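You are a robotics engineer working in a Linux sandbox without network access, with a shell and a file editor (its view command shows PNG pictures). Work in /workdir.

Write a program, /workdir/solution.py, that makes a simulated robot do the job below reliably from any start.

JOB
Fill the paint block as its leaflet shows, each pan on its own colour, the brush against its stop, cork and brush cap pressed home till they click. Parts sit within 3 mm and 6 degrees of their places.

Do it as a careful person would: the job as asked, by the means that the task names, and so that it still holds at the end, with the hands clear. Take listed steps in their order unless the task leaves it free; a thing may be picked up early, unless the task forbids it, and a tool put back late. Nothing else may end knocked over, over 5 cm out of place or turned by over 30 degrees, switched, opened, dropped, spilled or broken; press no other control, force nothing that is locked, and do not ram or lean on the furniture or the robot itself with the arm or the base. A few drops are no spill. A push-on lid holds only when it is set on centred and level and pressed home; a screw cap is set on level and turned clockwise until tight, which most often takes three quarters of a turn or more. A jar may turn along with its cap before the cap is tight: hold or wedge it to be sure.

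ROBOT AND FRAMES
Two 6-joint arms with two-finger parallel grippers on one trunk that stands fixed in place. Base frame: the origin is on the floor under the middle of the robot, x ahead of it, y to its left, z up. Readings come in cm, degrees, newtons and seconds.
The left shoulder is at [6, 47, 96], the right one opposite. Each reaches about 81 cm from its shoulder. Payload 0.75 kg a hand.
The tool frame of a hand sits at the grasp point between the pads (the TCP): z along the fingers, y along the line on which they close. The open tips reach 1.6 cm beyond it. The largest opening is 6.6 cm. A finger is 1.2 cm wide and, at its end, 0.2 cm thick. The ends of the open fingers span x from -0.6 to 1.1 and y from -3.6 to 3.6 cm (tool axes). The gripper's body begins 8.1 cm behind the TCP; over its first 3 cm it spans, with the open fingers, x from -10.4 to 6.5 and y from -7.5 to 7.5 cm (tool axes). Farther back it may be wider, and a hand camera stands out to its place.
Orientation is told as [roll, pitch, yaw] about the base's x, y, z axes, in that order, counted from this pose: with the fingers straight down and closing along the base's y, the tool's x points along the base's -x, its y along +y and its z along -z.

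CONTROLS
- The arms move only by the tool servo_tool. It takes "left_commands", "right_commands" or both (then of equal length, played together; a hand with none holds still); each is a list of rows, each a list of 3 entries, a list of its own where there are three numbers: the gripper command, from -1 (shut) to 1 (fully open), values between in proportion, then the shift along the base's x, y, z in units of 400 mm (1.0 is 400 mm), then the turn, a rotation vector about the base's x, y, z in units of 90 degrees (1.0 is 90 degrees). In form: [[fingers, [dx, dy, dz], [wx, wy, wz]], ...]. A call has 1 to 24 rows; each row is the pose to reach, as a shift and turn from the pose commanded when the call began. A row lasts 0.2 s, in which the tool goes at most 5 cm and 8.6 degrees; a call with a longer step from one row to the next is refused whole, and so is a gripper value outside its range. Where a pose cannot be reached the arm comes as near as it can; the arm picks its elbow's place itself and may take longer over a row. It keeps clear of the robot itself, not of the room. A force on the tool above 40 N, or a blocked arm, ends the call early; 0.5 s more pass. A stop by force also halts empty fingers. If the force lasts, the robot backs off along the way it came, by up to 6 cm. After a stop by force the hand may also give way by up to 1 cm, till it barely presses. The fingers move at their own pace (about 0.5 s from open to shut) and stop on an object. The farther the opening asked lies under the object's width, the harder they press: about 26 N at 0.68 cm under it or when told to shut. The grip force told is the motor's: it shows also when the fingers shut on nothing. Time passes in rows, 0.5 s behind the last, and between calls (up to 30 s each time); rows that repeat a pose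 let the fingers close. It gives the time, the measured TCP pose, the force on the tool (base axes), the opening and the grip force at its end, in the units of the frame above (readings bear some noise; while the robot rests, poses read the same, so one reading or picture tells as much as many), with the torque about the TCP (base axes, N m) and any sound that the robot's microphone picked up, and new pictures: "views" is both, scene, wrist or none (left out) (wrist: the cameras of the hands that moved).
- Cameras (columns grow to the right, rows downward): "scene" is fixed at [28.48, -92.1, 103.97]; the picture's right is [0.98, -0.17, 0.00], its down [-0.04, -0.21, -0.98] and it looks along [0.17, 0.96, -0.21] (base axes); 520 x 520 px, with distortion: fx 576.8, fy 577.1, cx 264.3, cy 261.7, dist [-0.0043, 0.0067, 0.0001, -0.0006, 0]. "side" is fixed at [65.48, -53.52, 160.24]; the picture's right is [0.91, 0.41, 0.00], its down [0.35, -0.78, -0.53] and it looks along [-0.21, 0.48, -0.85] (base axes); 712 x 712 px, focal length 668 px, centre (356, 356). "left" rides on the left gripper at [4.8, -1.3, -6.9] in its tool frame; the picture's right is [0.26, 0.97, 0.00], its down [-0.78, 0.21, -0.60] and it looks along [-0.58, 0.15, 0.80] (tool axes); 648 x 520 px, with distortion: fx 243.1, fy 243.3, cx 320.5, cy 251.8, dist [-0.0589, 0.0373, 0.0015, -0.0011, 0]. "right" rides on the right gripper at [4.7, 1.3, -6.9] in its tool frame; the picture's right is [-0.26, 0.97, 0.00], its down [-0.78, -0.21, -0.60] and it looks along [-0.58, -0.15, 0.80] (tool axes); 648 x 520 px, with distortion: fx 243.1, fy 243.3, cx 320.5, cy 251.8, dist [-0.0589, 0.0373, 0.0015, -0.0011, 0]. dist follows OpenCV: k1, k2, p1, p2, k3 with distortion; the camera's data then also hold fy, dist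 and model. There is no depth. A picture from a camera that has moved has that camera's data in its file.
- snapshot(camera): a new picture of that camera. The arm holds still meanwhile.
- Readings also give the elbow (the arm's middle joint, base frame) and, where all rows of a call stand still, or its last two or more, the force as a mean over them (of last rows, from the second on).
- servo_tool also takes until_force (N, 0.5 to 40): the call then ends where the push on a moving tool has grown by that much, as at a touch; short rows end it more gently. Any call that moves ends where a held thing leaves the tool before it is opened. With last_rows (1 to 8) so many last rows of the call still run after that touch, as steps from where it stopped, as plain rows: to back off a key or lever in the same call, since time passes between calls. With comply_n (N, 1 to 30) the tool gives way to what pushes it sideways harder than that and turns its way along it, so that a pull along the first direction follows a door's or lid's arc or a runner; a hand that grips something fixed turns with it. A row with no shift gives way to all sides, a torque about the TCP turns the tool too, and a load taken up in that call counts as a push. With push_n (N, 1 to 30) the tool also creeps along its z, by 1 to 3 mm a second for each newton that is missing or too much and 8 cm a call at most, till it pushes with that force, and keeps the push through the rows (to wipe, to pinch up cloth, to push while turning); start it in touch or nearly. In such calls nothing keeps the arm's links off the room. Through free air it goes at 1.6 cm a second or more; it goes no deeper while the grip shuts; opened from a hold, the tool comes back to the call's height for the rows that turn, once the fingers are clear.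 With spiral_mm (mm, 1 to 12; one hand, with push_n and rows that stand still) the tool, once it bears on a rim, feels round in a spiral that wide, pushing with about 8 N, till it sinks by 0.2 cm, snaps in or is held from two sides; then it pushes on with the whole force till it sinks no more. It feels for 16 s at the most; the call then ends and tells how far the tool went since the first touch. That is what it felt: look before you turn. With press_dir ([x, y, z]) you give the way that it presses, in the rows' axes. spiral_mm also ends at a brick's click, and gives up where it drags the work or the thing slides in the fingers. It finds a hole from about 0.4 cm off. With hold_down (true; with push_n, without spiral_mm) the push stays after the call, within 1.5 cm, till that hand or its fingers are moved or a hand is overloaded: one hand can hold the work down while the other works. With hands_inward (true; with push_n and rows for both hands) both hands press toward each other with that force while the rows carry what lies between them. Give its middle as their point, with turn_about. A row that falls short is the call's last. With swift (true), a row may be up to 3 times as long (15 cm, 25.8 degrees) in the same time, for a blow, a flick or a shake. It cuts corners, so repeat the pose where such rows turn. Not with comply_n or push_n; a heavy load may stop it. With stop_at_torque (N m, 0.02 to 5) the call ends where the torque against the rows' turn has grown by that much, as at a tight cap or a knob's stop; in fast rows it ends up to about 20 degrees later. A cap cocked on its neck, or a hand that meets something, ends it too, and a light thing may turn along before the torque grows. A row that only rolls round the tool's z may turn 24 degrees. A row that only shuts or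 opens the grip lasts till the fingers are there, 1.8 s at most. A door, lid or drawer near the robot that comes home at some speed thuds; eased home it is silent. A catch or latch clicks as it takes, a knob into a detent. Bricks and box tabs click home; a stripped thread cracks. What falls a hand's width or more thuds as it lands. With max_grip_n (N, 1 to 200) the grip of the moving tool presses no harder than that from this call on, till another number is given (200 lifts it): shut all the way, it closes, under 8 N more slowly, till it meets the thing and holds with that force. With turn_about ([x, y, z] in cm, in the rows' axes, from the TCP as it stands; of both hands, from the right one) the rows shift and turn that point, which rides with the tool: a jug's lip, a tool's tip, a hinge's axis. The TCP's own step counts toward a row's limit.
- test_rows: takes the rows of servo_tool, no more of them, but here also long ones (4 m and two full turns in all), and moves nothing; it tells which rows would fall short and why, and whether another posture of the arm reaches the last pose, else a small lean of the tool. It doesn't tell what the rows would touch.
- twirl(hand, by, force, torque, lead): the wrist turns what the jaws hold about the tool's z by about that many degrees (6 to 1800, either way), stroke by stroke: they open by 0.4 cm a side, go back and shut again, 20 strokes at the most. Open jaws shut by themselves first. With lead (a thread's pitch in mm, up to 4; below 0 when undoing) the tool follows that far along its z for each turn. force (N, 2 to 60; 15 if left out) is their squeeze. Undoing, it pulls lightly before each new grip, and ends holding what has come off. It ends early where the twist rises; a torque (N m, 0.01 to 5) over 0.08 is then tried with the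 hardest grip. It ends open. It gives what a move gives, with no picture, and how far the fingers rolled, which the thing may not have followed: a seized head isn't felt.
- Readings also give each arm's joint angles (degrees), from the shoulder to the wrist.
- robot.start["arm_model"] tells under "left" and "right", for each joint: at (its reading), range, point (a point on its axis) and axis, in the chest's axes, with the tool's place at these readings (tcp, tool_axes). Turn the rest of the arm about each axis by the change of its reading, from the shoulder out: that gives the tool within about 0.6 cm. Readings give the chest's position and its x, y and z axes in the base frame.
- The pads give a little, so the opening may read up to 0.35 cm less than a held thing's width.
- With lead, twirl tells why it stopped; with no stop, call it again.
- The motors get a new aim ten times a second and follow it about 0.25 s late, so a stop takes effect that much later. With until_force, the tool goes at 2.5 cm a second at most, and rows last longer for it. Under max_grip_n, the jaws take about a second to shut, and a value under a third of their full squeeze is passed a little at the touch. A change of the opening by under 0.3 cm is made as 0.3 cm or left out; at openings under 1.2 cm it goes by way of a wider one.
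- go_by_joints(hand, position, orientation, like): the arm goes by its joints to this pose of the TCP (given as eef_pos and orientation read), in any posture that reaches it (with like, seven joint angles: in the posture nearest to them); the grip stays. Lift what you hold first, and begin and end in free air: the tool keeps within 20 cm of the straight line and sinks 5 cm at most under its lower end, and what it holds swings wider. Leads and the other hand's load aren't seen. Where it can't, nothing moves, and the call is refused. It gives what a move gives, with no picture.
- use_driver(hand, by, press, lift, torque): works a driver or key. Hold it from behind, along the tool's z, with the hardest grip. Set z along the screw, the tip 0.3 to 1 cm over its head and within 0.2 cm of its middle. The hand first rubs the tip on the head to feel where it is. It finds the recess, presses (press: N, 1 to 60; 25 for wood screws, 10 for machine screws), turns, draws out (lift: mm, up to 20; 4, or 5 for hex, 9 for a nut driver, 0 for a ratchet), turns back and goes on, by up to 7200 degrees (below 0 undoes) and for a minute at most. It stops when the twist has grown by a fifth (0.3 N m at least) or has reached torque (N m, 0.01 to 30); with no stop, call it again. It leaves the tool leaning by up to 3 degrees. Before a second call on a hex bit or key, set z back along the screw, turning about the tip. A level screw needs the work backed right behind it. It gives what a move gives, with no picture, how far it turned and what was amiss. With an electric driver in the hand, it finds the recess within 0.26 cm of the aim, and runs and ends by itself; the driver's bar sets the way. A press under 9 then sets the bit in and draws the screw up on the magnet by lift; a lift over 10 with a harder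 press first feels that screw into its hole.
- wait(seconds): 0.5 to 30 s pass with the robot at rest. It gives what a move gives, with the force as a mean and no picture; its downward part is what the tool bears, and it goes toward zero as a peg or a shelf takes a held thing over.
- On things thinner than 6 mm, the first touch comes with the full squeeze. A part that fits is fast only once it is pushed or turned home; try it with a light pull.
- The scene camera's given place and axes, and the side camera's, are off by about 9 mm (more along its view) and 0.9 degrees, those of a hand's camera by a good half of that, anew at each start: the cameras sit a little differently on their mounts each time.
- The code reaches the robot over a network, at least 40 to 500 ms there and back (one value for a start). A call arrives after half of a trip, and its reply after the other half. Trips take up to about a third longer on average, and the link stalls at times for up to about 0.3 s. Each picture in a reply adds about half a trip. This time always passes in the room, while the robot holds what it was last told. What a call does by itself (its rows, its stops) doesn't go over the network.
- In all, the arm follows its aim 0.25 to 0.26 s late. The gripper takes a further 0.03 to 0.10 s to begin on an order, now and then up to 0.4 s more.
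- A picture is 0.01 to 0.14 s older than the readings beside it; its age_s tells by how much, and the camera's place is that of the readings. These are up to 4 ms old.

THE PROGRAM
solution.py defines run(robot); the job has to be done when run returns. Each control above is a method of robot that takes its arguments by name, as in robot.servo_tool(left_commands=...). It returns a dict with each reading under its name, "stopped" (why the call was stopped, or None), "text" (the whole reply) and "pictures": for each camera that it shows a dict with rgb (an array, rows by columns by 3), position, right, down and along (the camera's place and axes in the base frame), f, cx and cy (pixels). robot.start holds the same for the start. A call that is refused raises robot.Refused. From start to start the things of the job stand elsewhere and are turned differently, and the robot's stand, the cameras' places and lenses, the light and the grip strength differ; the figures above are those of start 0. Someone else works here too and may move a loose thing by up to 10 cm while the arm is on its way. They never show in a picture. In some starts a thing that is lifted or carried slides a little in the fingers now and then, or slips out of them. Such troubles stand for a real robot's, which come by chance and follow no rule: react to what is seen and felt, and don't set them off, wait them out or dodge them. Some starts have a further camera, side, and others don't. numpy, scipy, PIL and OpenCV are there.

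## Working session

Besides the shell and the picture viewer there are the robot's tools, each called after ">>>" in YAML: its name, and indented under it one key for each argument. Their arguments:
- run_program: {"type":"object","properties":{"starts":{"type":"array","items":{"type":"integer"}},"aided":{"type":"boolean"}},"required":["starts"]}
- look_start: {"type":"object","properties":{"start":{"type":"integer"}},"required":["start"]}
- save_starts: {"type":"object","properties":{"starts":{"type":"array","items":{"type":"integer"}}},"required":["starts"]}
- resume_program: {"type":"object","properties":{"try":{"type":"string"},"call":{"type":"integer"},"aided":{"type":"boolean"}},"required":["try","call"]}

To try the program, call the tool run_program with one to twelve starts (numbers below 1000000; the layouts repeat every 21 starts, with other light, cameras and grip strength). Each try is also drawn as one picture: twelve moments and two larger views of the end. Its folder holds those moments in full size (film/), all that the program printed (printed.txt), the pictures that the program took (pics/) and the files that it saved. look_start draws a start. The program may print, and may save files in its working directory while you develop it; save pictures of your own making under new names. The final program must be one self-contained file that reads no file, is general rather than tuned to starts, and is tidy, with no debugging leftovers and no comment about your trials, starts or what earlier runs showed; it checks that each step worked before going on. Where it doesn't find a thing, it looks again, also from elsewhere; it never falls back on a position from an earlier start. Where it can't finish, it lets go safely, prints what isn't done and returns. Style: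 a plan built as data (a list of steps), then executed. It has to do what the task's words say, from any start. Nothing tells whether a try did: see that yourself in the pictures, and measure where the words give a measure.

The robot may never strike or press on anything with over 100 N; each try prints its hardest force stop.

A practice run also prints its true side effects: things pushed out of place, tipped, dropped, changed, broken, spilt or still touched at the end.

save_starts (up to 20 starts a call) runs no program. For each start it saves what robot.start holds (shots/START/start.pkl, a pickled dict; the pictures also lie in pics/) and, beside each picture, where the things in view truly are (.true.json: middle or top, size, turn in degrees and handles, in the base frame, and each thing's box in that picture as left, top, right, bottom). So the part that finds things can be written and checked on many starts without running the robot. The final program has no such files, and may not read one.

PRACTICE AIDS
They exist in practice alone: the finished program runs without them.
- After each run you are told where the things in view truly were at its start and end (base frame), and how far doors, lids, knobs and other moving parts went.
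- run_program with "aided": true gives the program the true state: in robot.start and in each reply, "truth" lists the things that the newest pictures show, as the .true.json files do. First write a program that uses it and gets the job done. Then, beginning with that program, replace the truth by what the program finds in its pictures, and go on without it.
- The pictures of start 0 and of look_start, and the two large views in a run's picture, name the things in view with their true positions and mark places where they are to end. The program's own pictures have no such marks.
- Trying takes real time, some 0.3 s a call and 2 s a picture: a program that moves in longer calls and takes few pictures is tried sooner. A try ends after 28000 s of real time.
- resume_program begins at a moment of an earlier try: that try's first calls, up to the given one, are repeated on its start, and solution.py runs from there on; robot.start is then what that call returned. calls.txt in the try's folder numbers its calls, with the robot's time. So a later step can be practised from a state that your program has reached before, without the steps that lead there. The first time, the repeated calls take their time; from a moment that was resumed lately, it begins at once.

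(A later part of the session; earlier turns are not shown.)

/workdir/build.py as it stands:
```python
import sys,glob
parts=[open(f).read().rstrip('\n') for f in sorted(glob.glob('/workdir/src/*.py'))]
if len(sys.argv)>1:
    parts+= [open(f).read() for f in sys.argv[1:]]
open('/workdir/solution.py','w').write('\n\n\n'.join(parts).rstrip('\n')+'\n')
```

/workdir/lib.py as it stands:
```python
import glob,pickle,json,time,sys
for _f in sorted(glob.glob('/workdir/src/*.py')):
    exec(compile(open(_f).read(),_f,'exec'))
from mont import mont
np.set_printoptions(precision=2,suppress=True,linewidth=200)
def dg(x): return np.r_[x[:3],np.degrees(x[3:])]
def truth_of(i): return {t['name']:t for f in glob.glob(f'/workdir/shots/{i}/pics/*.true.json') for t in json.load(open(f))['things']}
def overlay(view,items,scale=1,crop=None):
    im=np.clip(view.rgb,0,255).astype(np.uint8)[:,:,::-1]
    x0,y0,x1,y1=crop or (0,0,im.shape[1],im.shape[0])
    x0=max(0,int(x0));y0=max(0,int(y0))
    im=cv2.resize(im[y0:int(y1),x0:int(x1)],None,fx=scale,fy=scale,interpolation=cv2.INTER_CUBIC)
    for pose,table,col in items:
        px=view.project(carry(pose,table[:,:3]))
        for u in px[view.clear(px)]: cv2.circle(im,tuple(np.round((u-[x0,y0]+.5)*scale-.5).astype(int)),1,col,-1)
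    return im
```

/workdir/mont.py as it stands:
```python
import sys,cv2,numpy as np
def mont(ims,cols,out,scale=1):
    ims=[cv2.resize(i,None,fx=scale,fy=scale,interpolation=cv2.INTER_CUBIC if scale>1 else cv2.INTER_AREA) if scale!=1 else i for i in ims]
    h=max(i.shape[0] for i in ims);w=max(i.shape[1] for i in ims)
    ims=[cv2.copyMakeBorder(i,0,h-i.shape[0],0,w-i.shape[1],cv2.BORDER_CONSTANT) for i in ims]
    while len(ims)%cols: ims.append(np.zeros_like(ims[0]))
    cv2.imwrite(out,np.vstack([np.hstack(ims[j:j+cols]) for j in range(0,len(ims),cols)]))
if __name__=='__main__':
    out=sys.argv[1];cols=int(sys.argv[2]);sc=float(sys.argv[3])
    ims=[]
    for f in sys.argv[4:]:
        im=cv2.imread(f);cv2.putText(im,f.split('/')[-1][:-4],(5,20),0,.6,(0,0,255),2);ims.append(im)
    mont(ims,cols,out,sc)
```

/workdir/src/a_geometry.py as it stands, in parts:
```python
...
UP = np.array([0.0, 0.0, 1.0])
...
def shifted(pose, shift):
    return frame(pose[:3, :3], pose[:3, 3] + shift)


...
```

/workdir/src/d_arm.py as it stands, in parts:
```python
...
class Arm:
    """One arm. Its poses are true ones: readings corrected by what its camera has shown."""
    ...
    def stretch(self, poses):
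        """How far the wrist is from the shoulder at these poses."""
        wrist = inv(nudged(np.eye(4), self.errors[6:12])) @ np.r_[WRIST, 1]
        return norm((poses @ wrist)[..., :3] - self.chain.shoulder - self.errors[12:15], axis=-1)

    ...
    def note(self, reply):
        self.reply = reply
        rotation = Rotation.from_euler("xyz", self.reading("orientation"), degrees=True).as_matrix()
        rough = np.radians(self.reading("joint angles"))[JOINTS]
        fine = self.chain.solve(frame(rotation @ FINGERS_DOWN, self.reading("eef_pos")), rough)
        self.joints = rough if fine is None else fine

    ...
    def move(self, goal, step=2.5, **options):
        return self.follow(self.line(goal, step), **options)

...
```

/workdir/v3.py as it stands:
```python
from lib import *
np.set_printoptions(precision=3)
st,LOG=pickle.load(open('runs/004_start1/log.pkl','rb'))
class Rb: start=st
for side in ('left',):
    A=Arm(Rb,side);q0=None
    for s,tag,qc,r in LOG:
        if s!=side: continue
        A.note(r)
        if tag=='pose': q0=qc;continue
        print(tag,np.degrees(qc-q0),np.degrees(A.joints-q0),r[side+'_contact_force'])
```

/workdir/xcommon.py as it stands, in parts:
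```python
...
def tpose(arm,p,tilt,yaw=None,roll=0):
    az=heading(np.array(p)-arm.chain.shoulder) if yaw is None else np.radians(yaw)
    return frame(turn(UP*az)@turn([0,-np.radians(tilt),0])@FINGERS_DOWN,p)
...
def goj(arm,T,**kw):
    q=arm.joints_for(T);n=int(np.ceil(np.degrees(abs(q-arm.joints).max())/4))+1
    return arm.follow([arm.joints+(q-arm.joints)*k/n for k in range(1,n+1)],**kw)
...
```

```bash
cd /workdir && sed -i "s/if tag=='pose': q0=qc;continue/if not tag.startswith('j'):\n            if tag=='pose':q0=qc\n            continue/" v3.py && python v3.py
```

```text
j0 [0.6 0.  0.  0.  0.  0. ] [ 0.358 -0.424  1.293  0.779 -0.763 -0.65 ] [-2.4, 1.9, 1.3]
j0 [1.2 0.  0.  0.  0.  0. ] [ 1.07  -0.399  1.285  0.833 -0.783 -0.474] [-0.3, 0.4, 0.3]
j0 [1.8 0.  0.  0.  0.  0. ] [ 1.558 -0.34   1.253  0.748 -0.709 -0.537] [0.5, -0.5, 0.6]
j0 [1.5 0.  0.  0.  0.  0. ] [ 1.534 -0.358  1.329  0.785 -0.765 -0.677] [-0.4, -0.5, 1.3]
j0 [1.2 0.  0.  0.  0.  0. ] [ 1.209 -0.351  1.297  0.791 -0.64  -0.703] [-2.6, 1.2, -0.2]
j0 [0.9 0.  0.  0.  0.  0. ] [ 1.021 -0.299  1.238  0.788 -0.633 -0.689] [-0.5, 0.7, 0.7]
j0 [0.6 0.  0.  0.  0.  0. ] [ 0.515 -0.293  1.308  0.789 -0.609 -0.696] [0.8, -1.2, 1.1]
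j0 [0.3 0.  0.  0.  0.  0. ] [ 0.144 -0.244  1.356  0.809 -0.605 -0.775] [0.3, -0.3, 0.3]
j0 [0. 0. 0. 0. 0. 0.] [-0.151 -0.245  2.001  0.84  -1.148 -0.891] [1.6, -2.6, 0.3]
j0 [-0.3  0.   0.   0.   0.   0. ] [-0.456 -0.31   2.165  0.813 -1.248 -0.785] [-0.3, -1.1, 0.4]
j0 [-0.6  0.   0.   0.   0.   0. ] [-0.834 -0.245  2.004  0.951 -1.05  -0.931] [1.2, 0.0, 0.7]
j0 [-0.3  0.   0.   0.   0.   0. ] [-0.744 -0.356  2.218  0.868 -1.156 -0.608] [-3.5, 3.6, -0.4]
j0 [0. 0. 0. 0. 0. 0.] [-0.449 -0.333  1.647  0.897 -0.807 -0.72 ] [-4.0, 3.1, 0.5]
j1 [0.  1.2 0.  0.  0.  0. ] [-0.469  0.793  1.237  0.892 -0.423 -0.733] [-4.4, 4.0, 0.5]
j1 [0.  2.4 0.  0.  0.  0. ] [-0.432  1.839  1.205  0.994 -0.437 -0.75 ] [-2.3, 2.3, 0.4]
j1 [0.  3.6 0.  0.  0.  0. ] [-0.387  2.782  1.133  0.978 -0.409 -0.699] [-0.2, -0.1, 0.8]
j1 [0. 3. 0. 0. 0. 0.] [-0.247  2.795  1.053  0.597 -0.546 -0.366] [1.6, -0.8, 0.7]
j1 [0.  2.4 0.  0.  0.  0. ] [-0.256  2.829  0.843  0.595 -0.07  -0.37 ] [-2.9, 2.4, -0.8]
j1 [0.  1.8 0.  0.  0.  0. ] [-0.239  2.843  0.763  0.685 -0.205 -0.302] [3.9, -3.3, -0.9]
j1 [0.  1.2 0.  0.  0.  0. ] [-0.242  2.158  1.696  0.764 -0.849 -0.646] [5.0, -3.5, -1.8]
j1 [0.  0.6 0.  0.  0.  0. ] [-0.241  1.908  1.571  0.645 -0.574 -0.581] [1.5, -0.4, -3.2]
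j1 [0. 0. 0. 0. 0. 0.] [-0.231  1.019  1.349  0.765 -0.563 -0.632] [5.1, -5.2, -1.9]
j1 [ 0.  -0.6  0.   0.   0.   0. ] [-0.218  0.589  1.629  0.646 -0.615 -0.558] [1.4, -1.1, -2.9]
j1 [ 0.  -1.2  0.   0.   0.   0. ] [-0.236 -0.028  1.455  0.653 -0.423 -0.576] [1.3, -0.3, -1.5]
j1 [ 0.  -0.6  0.   0.   0.   0. ] [-0.225  0.039  1.401  0.769 -0.635 -0.628] [5.1, -4.5, -0.9]
j1 [0. 0. 0. 0. 0. 0.] [-0.24  -0.055  1.42   0.773 -0.561 -0.644] [-1.3, 0.9, -0.2]
j2 [0.  0.  1.5 0.  0.  0. ] [-0.231 -0.042  2.824  0.792 -0.776 -0.746] [-0.3, 0.1, 0.4]
j2 [0. 0. 3. 0. 0. 0.] [-0.225 -0.046  4.368  0.78  -0.816 -0.736] [2.6, -3.0, 0.7]
j2 [0.  0.  4.5 0.  0.  0. ] [-0.204 -0.046  5.364  0.767 -0.711 -0.709] [1.3, -1.8, 0.3]
j2 [0.   0.   3.75 0.   0.   0.  ] [-0.266 -0.059  4.851  0.894 -0.283 -0.831] [-3.9, 3.2, -0.1]
j2 [0. 0. 3. 0. 0. 0.] [-0.234 -0.029  4.349  0.779 -0.613 -0.742] [0.4, -0.1, 0.8]
j2 [0.   0.   2.25 0.   0.   0.  ] [-0.256 -0.056  3.022  0.9    0.041 -0.817] [-2.6, 3.2, -0.2]
j2 [0.  0.  1.5 0.  0.  0. ] [-0.209 -0.057  2.737  0.641 -0.576 -0.547] [-1.6, 1.9, -0.2]
j2 [0.   0.   0.75 0.   0.   0.  ] [-0.23  -0.13   2.034  0.764 -0.298 -0.627] [-2.3, 2.1, -0.2]
j2 [0. 0. 0. 0. 0. 0.] [-0.246 -0.054  1.808  0.656 -0.65  -0.59 ] [-2.3, 1.7, 0.0]
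j2 [ 0.    0.   -0.75  0.    0.    0.  ] [-0.228  0.006  0.512  0.741 -0.314 -0.515] [-3.9, 2.8, -0.3]
j2 [ 0.   0.  -1.5  0.   0.   0. ] [-0.203 -0.067  0.542  0.503 -0.673 -0.371] [-2.6, 1.9, 0.4]
j2 [ 0.    0.   -0.75  0.    0.    0.  ] [-0.23  -0.     0.393  0.629 -0.69  -0.462] [0.9, -0.8, -0.4]
j2 [0. 0. 0. 0. 0. 0.] [-0.223 -0.021  0.961  0.625 -0.737 -0.455] [0.0, -0.1, 0.3]
j3 [0.  0.  0.  2.5 0.  0. ] [-0.215  0.014  1.564  2.888 -0.986 -0.573] [2.8, -2.4, -0.5]
j3 [0. 0. 0. 5. 0. 0.] [-0.235 -0.044  1.453  5.702 -0.568 -0.871] [-3.1, 3.1, -0.1]
j3 [0.  0.  0.  7.5 0.  0. ] [-0.212  0.03   1.55   8.005 -0.769 -0.705] [1.2, -0.8, -0.6]
j3 [0.   0.   0.   6.25 0.   0.  ] [-0.216  0.037  1.468  7.147 -0.665 -0.541] [3.2, -1.0, 0.1]
j3 [0. 0. 0. 5. 0. 0.] [-0.235 -0.024  1.572  5.949 -0.742 -0.625] [-1.5, 1.1, -0.6]
j3 [0.   0.   0.   3.75 0.   0.  ] [-0.218 -0.04   1.604  4.65  -0.803 -0.713] [0.4, -0.4, -0.4]
j3 [0.  0.  0.  2.5 0.  0. ] [-0.219  0.006  1.494  3.15  -0.722 -0.41 ] [-1.9, 1.0, -1.0]
j3 [0.   0.   0.   1.25 0.   0.  ] [-0.196  0.002  1.288  2.199 -0.686 -0.668] [-0.2, 1.8, 0.1]
j3 [0. 0. 0. 0. 0. 0.] [-0.216 -0.015  1.337  0.916 -0.814 -0.795] [2.8, -2.1, 0.9]
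j3 [ 0.    0.    0.   -1.25  0.    0.  ] [-0.219 -0.105  1.456 -0.581 -0.658 -0.501] [-1.8, 1.0, 0.1]
j3 [ 0.   0.   0.  -2.5  0.   0. ] [-0.244 -0.004  1.277 -1.369 -0.507 -0.991] [-0.9, 0.7, -0.4]
j3 [ 0.    0.    0.   -1.25  0.    0.  ] [-0.243  0.078  1.188 -0.634 -0.476 -0.692] [2.5, -1.5, 0.1]
j3 [0. 0. 0. 0. 0. 0.] [-0.26   0.004  1.346  0.368 -0.547 -0.646] [-1.6, 1.1, 0.3]
j4 [0.  0.  0.  0.  2.5 0. ] [-0.252 -0.078  1.477  0.777  1.207 -0.736] [2.0, -1.9, 0.4]
j4 [0. 0. 0. 0. 5. 0.] [-0.244  0.001  1.318  0.756  3.888 -0.788] [1.1, -2.3, 0.1]
j4 [0.  0.  0.  0.  7.5 0. ] [-0.229 -0.051  1.469  0.717  6.189 -0.733] [1.0, -1.6, -0.3]
j4 [0.   0.   0.   0.   6.25 0.  ] [-0.247 -0.122  1.303  0.834  6.027 -0.801] [-3.5, 2.6, -0.6]
j4 [0. 0. 0. 0. 5. 0.] [-0.254 -0.04   1.172  0.75   4.476 -0.789] [0.3, -1.5, -0.9]
j4 [0.   0.   0.   0.   3.75 0.  ] [-0.225  0.042  1.158  0.568  3.202 -0.296] [2.1, -1.7, 0.2]
j4 [0.  0.  0.  0.  2.5 0. ] [-0.223 -0.059  1.391  0.666  2.169 -0.252] [1.8, -2.3, 0.3]
j4 [0.   0.   0.   0.   1.25 0.  ] [-0.235 -0.059  1.682  0.665  0.583 -0.67 ] [0.2, -0.7, 0.5]
j4 [0. 0. 0. 0. 0. 0.] [-0.232 -0.09   1.839  0.915 -0.641 -0.808] [-1.2, 1.0, -0.8]
j4 [ 0.    0.    0.    0.   -1.25  0.  ] [-0.22  -0.109  1.563  0.811 -1.547 -0.751] [-3.1, 2.8, -0.7]
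j4 [ 0.   0.   0.   0.  -2.5  0. ] [-0.232  0.042  1.078  0.743 -2.314 -0.83 ] [-3.0, 1.4, 0.0]
j4 [ 0.    0.    0.    0.   -1.25  0.  ] [-0.234  0.041  1.102  0.741 -2.137 -0.828] [1.6, -1.3, 0.5]
j4 [0. 0. 0. 0. 0. 0.] [-0.227  0.007  1.613  0.716 -1.114 -0.801] [1.5, -1.0, -1.2]
j5 [0.  0.  0.  0.  0.  2.5] [-0.246 -0.056  1.741  0.782 -1.216  1.662] [1.1, -2.5, -0.4]
j5 [0. 0. 0. 0. 0. 5.] [-0.252 -0.056  1.739  0.798 -1.088  4.364] [-2.5, 1.9, -0.8]
j5 [0.  0.  0.  0.  0.  7.5] [-0.253 -0.135  1.55   0.679 -0.701  6.858] [-2.1, 1.7, -0.3]
j5 [0.   0.   0.   0.   0.   6.25] [-0.231 -0.075  1.407  0.553 -0.576  6.171] [-0.2, 1.6, -0.5]
j5 [0. 0. 0. 0. 0. 5.] [-0.216 -0.119  1.48   0.503 -0.653  4.753] [-0.4, 0.6, 0.1]
j5 [0.   0.   0.   0.   0.   3.75] [-0.228 -0.077  1.393  0.616 -0.572  3.133] [-0.9, -0.1, 0.1]
j5 [0.  0.  0.  0.  0.  2.5] [-0.211 -0.14   1.528  0.603 -0.727  2.379] [-1.6, 0.7, 0.1]
j5 [0.   0.   0.   0.   0.   1.25] [-0.244 -0.104  1.454  0.694 -0.664  0.847] [-0.9, 0.7, 0.6]
j5 [0. 0. 0. 0. 0. 0.] [-0.219 -0.074  1.394  0.68  -0.615 -0.672] [-0.5, 0.4, -0.4]
j5 [ 0.    0.    0.    0.    0.   -1.25] [-0.227 -0.069  1.383  0.707 -0.603 -1.566] [-1.0, 1.3, 0.0]
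j5 [ 0.   0.   0.   0.   0.  -2.5] [-0.234 -0.132  1.502  0.709 -0.755 -3.125] [-0.6, 1.2, -0.9]
j5 [ 0.    0.    0.    0.    0.   -1.25] [-0.25  -0.045  1.335  0.745 -0.675 -2.093] [-1.3, 0.8, 0.6]
j5 [0. 0. 0. 0. 0. 0.] [-0.24  -0.035  1.316  0.687 -0.676 -0.697] [-0.8, 1.0, 0.2]
```

```bash
cd /workdir && cat > x2.py <<'EOF'
def run(robot):
    L=Arm(robot,'left');out=[]
    def raw(tag,steps,**kw):
        r=robot.servo_tool(left_commands=[[1,list(np.array(s[:3])/40),list(np.array(s[3:])/90) if len(s)>3 else [0,0,0]] for s in steps],**kw)
        L.note(r);out.append((tag,np.array(steps[-1][:3]),L.joints.copy(),np.array(r['left_eef_pos']),r['left_contact_force'],r['t']))
    for name,p,t in(('near',[50,47,80],10),('far',[68,47,80],12)):
        P=tpose(L,p,t);print(L.stretch(P))
        if name=='near':goj(L,shifted(P,UP*4))
        else:L.move(shifted(P,UP*4))
        L.move(P)
        for k in range(6):raw(name+' zero',[[0,0,0]])
        for k in range(8):raw(name+' tiny',[[0,0,.001*(-1)**k]])
        for k in range(10):raw(name+' back',[[-1,1,2],[-1,1,2],[-.5,.5,1],[0,0,0]])
        for k in range(10):raw(name+' slow',[[-1,1,2],[-1,1,2]]+[[-a,a,2*a] for a in np.linspace(1,0,11)])
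        for k in range(10):raw(name+' dither',[np.array([.5,.5,1.5])*a*(-1)**i for i,a in enumerate(np.linspace(1,0,16))])
        for d in range(3):
            for k in range(20):raw(name+f' ramp{d}',[np.eye(3)[d]*-.05])
            raw('x',[np.eye(3)[d]*1.])
    pickle.dump(out,open('out.pkl','wb'))
EOF
python build.py xcommon.py x2.py
```

```text
(no output)
```

>>> run_program:
  starts: [0]
  aided: true

```text
start 0: the program ran to its end; ended at 362 s after 218 calls; force stops 0; side effects: none; picture: runs/006_start0/film.png
truly, at the start (base frame, cm): paint block middle [55.0, -7.1, 75.3], turned -98.0 degrees; yellow paint pan middle [53.0, 24.3, 74.8], turned 145.0 degrees; orange paint pan middle [52.5, 17.6, 74.8], turned -84.0 degrees; red paint pan middle [39.5, -6.5, 74.8], turned 55.0 degrees; pink paint pan middle [62.1, 12.1, 74.8], turned -113.0 degrees; purple paint pan middle [40.6, 25.5, 74.8], turned -78.0 degrees; blue paint pan middle [60.5, 17.3, 74.8], turned 82.0 degrees; green paint pan middle [55.3, 8.4, 74.8], turned -90.0 degrees; brown paint pan middle [40.7, 12.9, 74.8], turned -21.0 degrees; black paint pan middle [42.4, 19.0, 74.8], turned -140.0 degrees; teal water pot middle [50.3, -43.4, 76.1], turned 66.0 degrees; white mixing dish middle [58.3, -32.1, 74.9], turned 167.0 degrees; pocket brush middle [40.9, -18.4, 75.2], turned -4.0 degrees; cork stopper middle [39.7, -30.3, 75.1], turned -80.0 degrees; brass brush cap middle [52.0, -22.1, 74.6], turned -27.0 degrees; brush rest middle [41.1, -16.9, 74.6], turned -94.0 degrees
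truly, at the end (base frame, cm): paint block middle [55.0, -7.1, 75.3], turned -98.0 degrees; yellow paint pan middle [53.0, 24.3, 74.8], turned 145.0 degrees; orange paint pan middle [52.5, 17.6, 74.8], turned -84.0 degrees; red paint pan middle [39.5, -6.5, 74.8], turned 55.0 degrees; pink paint pan middle [62.1, 12.1, 74.8], turned -113.0 degrees; purple paint pan middle [40.6, 25.5, 74.8], turned -78.0 degrees; blue paint pan middle [60.5, 17.3, 74.8], turned 82.0 degrees; green paint pan middle [55.3, 8.4, 74.8], turned -90.0 degrees; brown paint pan middle [40.7, 12.9, 74.8], turned -21.0 degrees; black paint pan middle [42.4, 19.0, 74.8], turned -140.0 degrees; teal water pot middle [50.3, -43.4, 76.1], turned 66.0 degrees; white mixing dish middle [58.3, -32.1, 74.9], turned 167.0 degrees; pocket brush middle [40.9, -18.4, 75.2], turned -4.0 degrees; cork stopper middle [39.7, -30.3, 75.1], turned -80.0 degrees; brass brush cap middle [52.0, -22.1, 74.6], turned -27.0 degrees; flax quill middle [51.0, 44.3, 75.2], turned 0.0 degrees
40.694330248624134
57.95078495201941
```

```bash
cd /workdir && cat > v4.py <<'EOF'
from lib import *
import sys
out=pickle.load(open(sorted(glob.glob('runs/*/out.pkl'))[-1],'rb'))
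last=None
for tag,s,q,p,f,t in out:
    if tag=='x':continue
    if tag!=last: q0,p0=q,p;print(tag)
    last=tag
    if 'ramp' in tag and tag.startswith('near'): 
        print(' '.join('%.2f'%a for a in p-p0),end=' | ');continue
    print('  ',p-p0,np.degrees(q-q0),f)
EOF
python v4.py
```

```text
near zero
   [0. 0. 0.] [0. 0. 0. 0. 0. 0.] [0.3, -0.1, 1.1]
   [ 0.    0.01 -0.03] [-0.01  0.04  0.01  0.   -0.05 -0.02] [0.9, -0.4, 1.9]
   [-0.02  0.01 -0.05] [-0.01  0.04  0.06  0.   -0.1  -0.02] [-0.1, -0.6, 1.2]
   [-0.04  0.01 -0.07] [-0.01  0.04  0.12  0.   -0.15 -0.02] [0.3, -0.1, 2.2]
   [-0.07 -0.02 -0.1 ] [ 0.03  0.07  0.11 -0.01 -0.08  0.04] [0.9, 0.5, 0.6]
   [-0.09 -0.02 -0.11] [ 0.03  0.06  0.16 -0.01 -0.12  0.04] [-0.2, -1.1, 1.6]
near tiny
   [0. 0. 0.] [0. 0. 0. 0. 0. 0.] [0.4, -0.6, 1.5]
   [-0.01 -0.01 -0.01] [ 0.01 -0.    0.03 -0.   -0.03  0.02] [0.2, 0.4, 1.4]
   [-0.02  0.   -0.05] [ 0.    0.08 -0.03  0.    0.05 -0.  ] [0.4, -0.3, 0.8]
   [-0.03  0.   -0.06] [0.   0.08 0.   0.   0.02 0.  ] [-0.1, -0.6, 0.7]
   [-0.04 -0.01 -0.08] [ 0.01  0.09  0.03 -0.   -0.02  0.02] [0.1, 0.2, 0.8]
   [-0.05 -0.01 -0.09] [ 0.01  0.09  0.06 -0.   -0.05  0.02] [0.2, 0.6, 1.1]
   [-0.06 -0.01 -0.1 ] [ 0.01  0.09  0.09 -0.   -0.07  0.02] [-0.4, -0.1, 0.2]
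   [-0.04 -0.03 -0.09] [ 0.04  0.1   0.03 -0.01 -0.03  0.05] [0.6, 0.5, -0.2]
near back
   [0. 0. 0.] [0. 0. 0. 0. 0. 0.] [-3.0, -1.1, 1.2]
   [ 0.01 -0.01 -0.17] [ 0.01  0.24  0.01 -0.   -0.25  0.02] [-3.0, -0.9, 1.4]
   [-0.05 -0.02 -0.01] [ 0.03 -0.05  0.13 -0.01 -0.07  0.03] [-3.1, -0.3, 1.0]
   [-0.15 -0.07 -0.05] [ 0.1  -0.14  0.39 -0.03 -0.25  0.12] [-2.7, -0.6, 0.8]
   [-0.12  0.04  0.06] [-0.06 -0.24  0.29  0.02 -0.05 -0.07] [-2.4, 0.0, 1.5]
   [-0.08  0.12 -0.01] [-0.17 -0.1   0.2   0.05 -0.11 -0.21] [-3.2, 0.7, 0.7]
   [-0.1   0.15 -0.04] [-0.21 -0.08  0.26  0.06 -0.18 -0.26] [-3.3, -0.2, 1.4]
   [-0.12  0.   -0.05] [ 0.   -0.1   0.31 -0.   -0.22  0.  ] [-2.0, 0.2, 1.6]
   [0.   0.03 0.05] [-0.04 -0.07 -0.01  0.01  0.08 -0.05] [-3.1, 0.1, 0.3]
   [-0.1  -0.03 -0.06] [ 0.04 -0.06  0.27 -0.01 -0.21  0.05] [-3.7, 1.0, 1.1]
near slow
   [0. 0. 0.] [0. 0. 0. 0. 0. 0.] [-3.5, 1.0, 0.9]
   [ 0.   -0.04 -0.01] [-0.04  0.01  0.    0.35 -0.01 -0.32] [-3.5, -0.8, 2.1]
   [-0.02 -0.07  0.05] [ 0.   -0.09  0.04  0.33  0.05 -0.27] [-3.6, -0.6, 1.1]
   [-0.02  0.02  0.04] [-0.13 -0.08  0.04  0.37  0.04 -0.42] [-3.8, -0.1, 1.1]
   [ 0.06 -0.04  0.08] [-0.04 -0.02 -0.17  0.35  0.19 -0.32] [-3.1, 0.0, 0.5]
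   [ 0.01 -0.03  0.  ] [-0.06  0.01 -0.03  0.35  0.01 -0.34] [-3.3, 0.8, 0.7]
   [0.1  0.03 0.05] [-0.14  0.07 -0.26  0.37  0.19 -0.44] [-3.1, -0.3, 1.8]
   [-0.02  0.02 -0.04] [-0.13  0.03  0.06  0.37 -0.08 -0.42] [-2.9, 0.7, 2.5]
   [-0.08 -0.05  0.03] [-0.03 -0.15  0.2   0.34 -0.05 -0.3 ] [-2.4, 0.2, 0.5]
   [-0.01 -0.08  0.09] [ 0.01 -0.13  0.01  0.33  0.13 -0.25] [-2.3, 0.4, 2.2]
near dither
   [0. 0. 0.] [0. 0. 0. 0. 0. 0.] [-0.1, 0.0, -0.5]
   [-0.11  0.02 -0.06] [ 0.01  0.01  0.11 -0.15  0.08  0.03] [-1.0, 0.2, 0.2]
   [ 0.    0.04 -0.03] [-0.06  0.04  0.01  0.02 -0.05 -0.07] [-0.1, -0.1, -0.4]
   [-0.04  0.12 -0.04] [-0.17  0.08 -0.07  0.04  0.19 -0.2 ] [-1.3, 0.8, 0.2]
   [ 0.05 -0.05 -0.12] [ 0.07  0.26 -0.19 -0.02  0.03  0.09] [0.5, 0.8, -0.9]
   [-0.04  0.1  -0.14] [-0.15  0.21 -0.05  0.07  0.04 -0.3 ] [0.8, -0.4, 0.4]
   [-0.01  0.07 -0.04] [-0.09  0.12 -0.14 -0.    0.23  0.01] [-1.0, -0.9, -1.0]
   [-0.23  0.   -0.22] [ 0.    0.17  0.18 -0.    0.14  0.  ] [-0.2, -0.1, -0.9]
   [-0.07  0.07 -0.03] [-0.09  0.02  0.01 -0.    0.17  0.01] [-1.8, -0.8, -0.4]
   [ 0.06 -0.01 -0.02] [ 0.01  0.11 -0.15  0.03  0.04 -0.11] [-0.1, -0.1, -0.7]
near ramp0
0.00 0.00 0.00 | 0.00 0.00 -0.01 | -0.07 0.01 -0.09 | -0.08 0.00 -0.10 | -0.21 0.01 -0.19 | -0.27 -0.01 -0.20 | -0.28 -0.01 -0.21 | -0.42 -0.01 -0.30 | -0.45 -0.01 -0.31 | -0.59 0.00 -0.36 | -0.60 0.00 -0.36 | -0.62 0.00 -0.38 | -0.63 0.00 -0.38 | -0.64 0.00 -0.37 | -0.76 0.00 -0.44 | -0.80 0.00 -0.46 | -0.87 -0.01 -0.53 | -0.92 -0.01 -0.55 | -0.97 0.00 -0.49 | -1.02 0.00 -0.53 | near ramp1
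0.00 0.00 0.00 | 0.00 -0.01 0.00 | 0.06 -0.10 0.01 | 0.05 -0.16 0.03 | 0.07 -0.19 0.04 | 0.09 -0.22 0.01 | 0.11 -0.22 0.02 | 0.12 -0.27 0.02 | 0.12 -0.27 0.02 | 0.12 -0.34 0.04 | 0.12 -0.35 0.04 | 0.13 -0.39 0.03 | 0.14 -0.52 0.03 | 0.15 -0.52 0.03 | 0.15 -0.52 0.02 | 0.15 -0.54 0.02 | 0.17 -0.61 0.02 | 0.18 -0.69 0.02 | 0.18 -0.74 0.02 | 0.15 -0.80 -0.01 | near ramp2
0.00 0.00 0.00 | 0.00 -0.01 -0.01 | 0.03 0.00 -0.01 | 0.03 0.00 -0.02 | 0.04 0.03 -0.08 | 0.05 0.03 -0.09 | 0.05 0.05 -0.18 | 0.05 0.05 -0.19 | 0.12 0.08 -0.18 | 0.11 0.08 -0.21 | 0.10 0.03 -0.26 | 0.13 0.02 -0.35 | 0.12 0.02 -0.37 | 0.10 0.04 -0.42 | 0.12 0.04 -0.51 | 0.11 0.04 -0.52 | 0.10 0.04 -0.54 | 0.09 0.04 -0.55 | 0.11 0.04 -0.64 | 0.09 0.03 -0.74 | far zero
   [0. 0. 0.] [0. 0. 0. 0. 0. 0.] [-1.9, -0.6, 6.8]
   [ 0.    0.01 -0.05] [-0.04  0.04  0.02  0.12 -0.06 -0.1 ] [-2.8, 0.8, 5.7]
   [-0.02  0.01 -0.1 ] [-0.04  0.12 -0.05  0.12  0.04 -0.1 ] [-1.7, -0.5, 5.7]
   [-0.04  0.   -0.15] [-0.03  0.09  0.1   0.12 -0.09 -0.08] [-1.8, -1.2, 7.0]
   [-0.06 -0.01 -0.19] [-0.02  0.17  0.02  0.12  0.02 -0.07] [-1.8, -0.9, 5.2]
   [-0.07  0.   -0.24] [-0.03  0.17  0.1   0.12 -0.07 -0.08] [-1.5, 0.4, 5.6]
far tiny
   [0. 0. 0.] [0. 0. 0. 0. 0. 0.] [-1.8, -0.6, 4.6]
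   [-0.03  0.   -0.01] [ 0.   -0.09  0.2  -0.   -0.11  0.  ] [-1.6, -0.4, 5.1]
   [-0.05  0.   -0.04] [ 0.   -0.13  0.34 -0.   -0.21  0.  ] [-2.1, -0.1, 4.7]
   [-0.06  0.01 -0.07] [-0.01 -0.03  0.19  0.   -0.06 -0.01] [-2.2, -0.1, 5.7]
   [-0.07  0.01 -0.1 ] [-0.01 -0.04  0.27  0.   -0.13 -0.01] [-2.6, 1.0, 5.1]
   [-0.07 -0.01 -0.15] [ 0.01 -0.    0.29 -0.   -0.18  0.01] [-2.4, 0.2, 5.1]
   [-0.08 -0.01 -0.17] [ 0.01 -0.02  0.36 -0.   -0.24  0.01] [-2.9, -0.8, 4.8]
   [-0.09 -0.02 -0.2 ] [ 0.02  0.08  0.21 -0.   -0.09  0.02] [-2.8, 0.2, 3.8]
far back
   [0. 0. 0.] [0. 0. 0. 0. 0. 0.] [-6.2, -0.8, 1.1]
   [-0.09 -0.13 -0.02] [ 0.13 -0.37  0.78 -0.03 -0.52  0.14] [-7.2, 0.5, 1.1]
   [ 0.01 -0.11 -0.03] [ 0.11 -0.15  0.38 -0.02 -0.43  0.12] [-7.1, -0.7, 0.3]
   [-0.14  0.09 -0.08] [-0.09 -0.37  0.89  0.02 -0.52 -0.1 ] [-6.4, -0.1, 1.6]
   [-0.09  0.14 -0.09] [-0.14 -0.2   0.58  0.03 -0.38 -0.15] [-6.1, 0.5, 0.5]
   [ 0.08  0.06 -0.02] [-0.06  0.17 -0.28  0.01  0.02 -0.06] [-6.9, 0.3, 1.5]
   [ 0.01  0.06 -0.06] [-0.06 -0.02  0.17  0.01 -0.25 -0.07] [-6.9, -1.1, 0.8]
   [-0.08 -0.02 -0.09] [ 0.02 -0.17  0.53 -0.   -0.35  0.02] [-7.0, 0.3, 0.7]
   [ 0.16 -0.01  0.04] [ 0.01  0.06 -0.15  0.   -0.31  0.01] [-7.6, 0.2, 1.0]
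   [ 0.01  0.   -0.02] [ 0.    0.05 -0.06 -0.    0.01  0.  ] [-6.8, -0.1, 0.8]
far slow
   [0. 0. 0.] [0. 0. 0. 0. 0. 0.] [-7.7, -0.2, 0.6]
   [-0.05  0.05 -0.04] [-0.05 -0.02  0.11  0.01  0.01 -0.05] [-6.3, 0.4, 1.1]
   [ 0.03 -0.01 -0.09] [ 0.01  0.17 -0.16 -0.   -0.01  0.01] [-5.2, 0.5, 0.8]
   [ 0.12 -0.08  0.02] [ 0.08  0.16 -0.33 -0.02 -0.03  0.08] [-7.7, -0.2, 0.1]
   [ 0.02  0.   -0.02] [ 0.    0.08 -0.12 -0.    0.04  0.  ] [-6.8, 0.2, 0.6]
   [-0.08  0.06 -0.07] [-0.06 -0.09  0.3   0.01 -0.11 -0.06] [-6.9, -0.1, 1.6]
   [ 0.04  0.06 -0.04] [-0.06  0.06 -0.02  0.01 -0.13 -0.06] [-7.5, 0.5, 0.5]
   [ 0.07  0.05 -0.04] [-0.05  0.15 -0.21  0.01 -0.04 -0.05] [-7.6, -0.3, 0.2]
   [ 0.08 -0.02 -0.06] [ 0.02  0.31 -0.49 -0.    0.18  0.02] [-7.2, 0.2, 1.3]
   [ 0.04  0.   -0.04] [ 0.    0.16 -0.24 -0.    0.08  0.  ] [-6.9, 0.6, 1.3]
far dither
   [0. 0. 0.] [0. 0. 0. 0. 0. 0.] [0.9, -0.8, 0.7]
   [-0.01 -0.05 -0.02] [ 0.05 -0.02  0.07 -0.01 -0.06  0.05] [2.0, 0.2, 0.5]
   [ 0.05 -0.09 -0.01] [ 0.09  0.17 -0.32 -0.02  0.15  0.1 ] [-0.4, -0.3, 0.8]
   [ 0.07 -0.01 -0.02] [ 0.02  0.24 -0.44 -0.02  0.2   0.13] [-0.2, 0.9, 1.0]
   [-0.05 -0.01 -0.19] [ 0.02  0.21 -0.07 -0.03  0.06  0.13] [-3.9, 0.8, -0.4]
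   [-0.2  -0.03 -0.45] [ 0.04  0.16  0.52 -0.03 -0.28  0.15] [-3.8, -0.4, 0.5]
   [-0.12 -0.04 -0.27] [ 0.05  0.26 -0.04 -0.03  0.18  0.16] [-2.6, -0.6, 0.5]
   [-0.24 -0.03 -0.49] [ 0.02  0.17  0.56  0.01 -0.23 -0.08] [-1.3, 0.6, 0.6]
   [-0.08 -0.01 -0.22] [ 0.01  0.24 -0.09 -0.    0.15  0.01] [-3.6, 0.0, -0.2]
   [-0.12 -0.03 -0.3 ] [ 0.04  0.29 -0.03 -0.03  0.14  0.15] [-3.0, 0.2, 0.4]
far ramp0
   [0. 0. 0.] [0. 0. 0. 0. 0. 0.] [2.5, 0.3, 0.3]
   [0. 0. 0.] [-0. -0.  0.  0. -0. -0.] [2.6, 0.7, -0.3]
   [-0.14  0.01 -0.27] [-0.01 -0.11  0.73  0.   -0.53 -0.01] [4.9, -0.8, -0.1]
   [-0.15  0.01 -0.28] [-0.01 -0.13  0.8   0.   -0.57 -0.01] [5.2, -0.1, 1.2]
   [-0.19  0.   -0.34] [-0.   -0.1   0.85 -0.   -0.55 -0.  ] [6.1, -0.4, -0.4]
   [-0.29  0.01 -0.48] [-0.01 -0.18  1.28  0.   -0.8  -0.01] [5.9, 0.5, 0.6]
   [-0.46  0.   -0.71] [-0.   -0.3   1.94 -0.   -1.14 -0.  ] [7.5, 0.1, 0.0]
   [-0.53  0.   -0.81] [-0.   -0.22  1.97 -0.   -1.04 -0.  ] [8.1, -0.6, -0.7]
   [-0.54  0.   -0.8 ] [-0.   -0.26  2.02 -0.   -1.06 -0.  ] [7.3, -0.3, -1.9]
   [-0.76 -0.01 -1.05] [ 0.01 -0.49  2.96 -0.   -1.57  0.01] [8.2, -0.1, -2.4]
   [-0.76 -0.01 -1.03] [ 0.01 -0.51  2.96 -0.   -1.55  0.01] [8.1, 0.0, -1.6]
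   [-0.76 -0.02 -1.01] [ 0.02 -0.53  2.96 -0.01 -1.53  0.02] [8.1, 0.7, -0.5]
   [-0.87 -0.03 -1.17] [ 0.03 -0.61  3.42 -0.01 -1.82  0.03] [8.6, -0.3, -1.0]
   [-0.92 -0.01 -1.24] [-0.03 -0.69  3.72  0.12 -2.03 -0.08] [9.1, -0.1, -0.8]
   [-0.99  0.   -1.34] [-0.04 -0.7   3.94  0.12 -2.14 -0.09] [9.9, 0.7, -1.7]
   [-1.04  0.01 -1.37] [-0.05 -0.72  4.03  0.12 -2.11 -0.1 ] [9.0, 0.0, -2.6]
   [-1.1   0.   -1.33] [-0.04 -1.02  4.56  0.12 -2.44 -0.09] [9.4, 0.0, -2.4]
   [-1.18  0.   -1.3 ] [-0.04 -1.27  5.01  0.12 -2.64 -0.09] [9.3, 0.2, -1.8]
   [-1.26  0.   -1.37] [-0.04 -1.43  5.46  0.12 -2.93 -0.1 ] [10.0, -0.3, -1.9]
   [-1.36 -0.01 -1.36] [-0.03 -1.71  6.01  0.12 -3.2  -0.09] [7.7, -0.5, -2.0]
far ramp1
   [0. 0. 0.] [0. 0. 0. 0. 0. 0.] [-6.2, -0.3, 0.9]
   [ 0.09  0.   -0.05] [ 0.    0.33 -0.55 -0.    0.23  0.  ] [-7.9, 0.3, 0.5]
   [ 0.09  0.   -0.05] [ 0.    0.33 -0.55 -0.    0.23  0.  ] [-4.8, -0.1, 0.7]
   [ 0.14 -0.01  0.  ] [ 0.01  0.55 -1.11 -0.    0.66  0.01] [-7.8, -0.6, 0.9]
   [ 0.14 -0.03 -0.02] [ 0.03  0.46 -0.88 -0.01  0.42  0.03] [-7.7, 0.1, 0.8]
   [ 0.15 -0.03 -0.02] [ 0.03  0.49 -0.94 -0.01  0.45  0.03] [-6.5, 0.4, 0.7]
   [ 0.13 -0.16  0.  ] [ 0.16  0.41 -0.82 -0.03  0.41  0.17] [-4.1, 0.6, 1.2]
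   [ 0.14 -0.16 -0.01] [ 0.16  0.45 -0.88 -0.03  0.43  0.17] [-3.5, -0.3, 0.9]
   [ 0.13 -0.26 -0.03] [ 0.26  0.44 -0.81 -0.06  0.37  0.28] [-3.3, -0.6, 0.4]
   [ 0.13 -0.26 -0.04] [ 0.26  0.45 -0.81 -0.06  0.36  0.28] [-3.8, 0.7, 0.3]
   [ 0.13 -0.38 -0.03] [ 0.38  0.54 -1.04 -0.08  0.59  0.41] [-2.9, 0.2, 0.6]
   [ 0.14 -0.38 -0.04] [ 0.38  0.58 -1.1  -0.08  0.61  0.41] [-3.6, 0.7, 0.6]
   [ 0.13 -0.49 -0.05] [ 0.49  0.56 -1.03 -0.13  0.57  0.64] [-2.4, 0.6, 0.3]
   [ 0.13 -0.5  -0.06] [ 0.5   0.57 -1.03 -0.13  0.56  0.65] [-2.6, 0.5, 1.4]
   [ 0.12 -0.59 -0.08] [ 0.59  0.56 -0.96 -0.15  0.51  0.74] [-2.8, -0.2, 0.6]
   [ 0.12 -0.6  -0.09] [ 0.6   0.56 -0.96 -0.15  0.49  0.75] [-1.4, 0.4, 0.7]
   [ 0.08 -0.68 -0.18] [ 0.68  0.51 -0.68 -0.17  0.27  0.84] [3.2, 0.0, -0.3]
   [ 0.08 -0.73 -0.2 ] [ 0.73  0.53 -0.68 -0.18  0.25  0.89] [0.7, 0.7, 0.1]
   [ 0.06 -0.79 -0.21] [ 0.79  0.48 -0.55 -0.19  0.17  0.96] [-1.9, -0.5, 1.1]
   [ 0.06 -0.79 -0.22] [ 0.79  0.59 -0.77 -0.19  0.38  0.96] [0.0, 0.4, 0.8]
far ramp2
   [0. 0. 0.] [0. 0. 0. 0. 0. 0.] [-3.7, -0.8, -0.2]
   [0.01 0.   0.  ] [ 0.    0.03 -0.06 -0.    0.03  0.  ] [-3.5, -0.3, 1.0]
   [0.01 0.   0.  ] [ 0.    0.03 -0.06 -0.    0.03  0.  ] [-4.1, -0.7, 1.2]
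   [0.02 0.   0.  ] [ 0.    0.06 -0.13 -0.    0.06  0.  ] [-3.9, 0.6, 0.5]
   [0.03 0.   0.  ] [ 0.    0.1  -0.19 -0.    0.1   0.  ] [-2.1, -0.4, 1.1]
   [ 0.04  0.   -0.01] [-0.    0.03 -0.03  0.   -0.1  -0.  ] [-2.1, -0.2, 0.6]
   [ 0.07  0.   -0.01] [-0.    0.13 -0.23  0.   -0.   -0.  ] [-2.6, 0.3, 1.1]
   [ 0.07  0.   -0.03] [-0.    0.04  0.    0.   -0.24 -0.  ] [-3.1, 0.6, 1.1]
   [ 0.12 -0.01 -0.04] [ 0.01  0.11 -0.09 -0.   -0.31  0.01] [-1.1, 0.7, 2.0]
   [ 0.13 -0.01 -0.05] [ 0.01  0.15 -0.16 -0.   -0.29  0.01] [-3.4, 0.0, 2.3]
   [ 0.13 -0.01 -0.06] [ 0.01  0.16 -0.15 -0.   -0.3   0.01] [-4.2, -0.8, 3.8]
   [ 0.14 -0.01 -0.06] [ 0.01  0.19 -0.22 -0.   -0.27  0.01] [-4.2, 0.1, 3.7]
   [ 0.14 -0.01 -0.07] [ 0.01  0.09  0.01 -0.   -0.5   0.01] [-4.7, -0.7, 4.2]
   [ 0.15 -0.01 -0.07] [ 0.01  0.12 -0.06 -0.   -0.47  0.01] [-5.2, -0.2, 5.3]
   [ 0.16 -0.01 -0.07] [ 0.02  0.16 -0.12 -0.02 -0.43  0.12] [-4.5, -0.7, 5.3]
   [ 0.22  0.02 -0.07] [-0.01  0.04  0.15 -0.02 -0.89  0.09] [-0.1, 0.3, 5.2]
   [ 0.21  0.02 -0.1 ] [-0.01  0.14  0.01 -0.02 -0.74  0.09] [0.2, 0.2, 3.8]
   [ 0.22  0.02 -0.12] [-0.01  0.19 -0.05 -0.02 -0.73  0.09] [-5.7, -0.2, 4.8]
   [ 0.25  0.02 -0.14] [-0.01  0.2  -0.02 -0.02 -0.88  0.09] [-1.0, -0.1, 5.3]
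   [ 0.24  0.02 -0.16] [-0.01  0.18  0.05 -0.02 -0.93  0.09] [-0.3, 0.3, 6.2]
```

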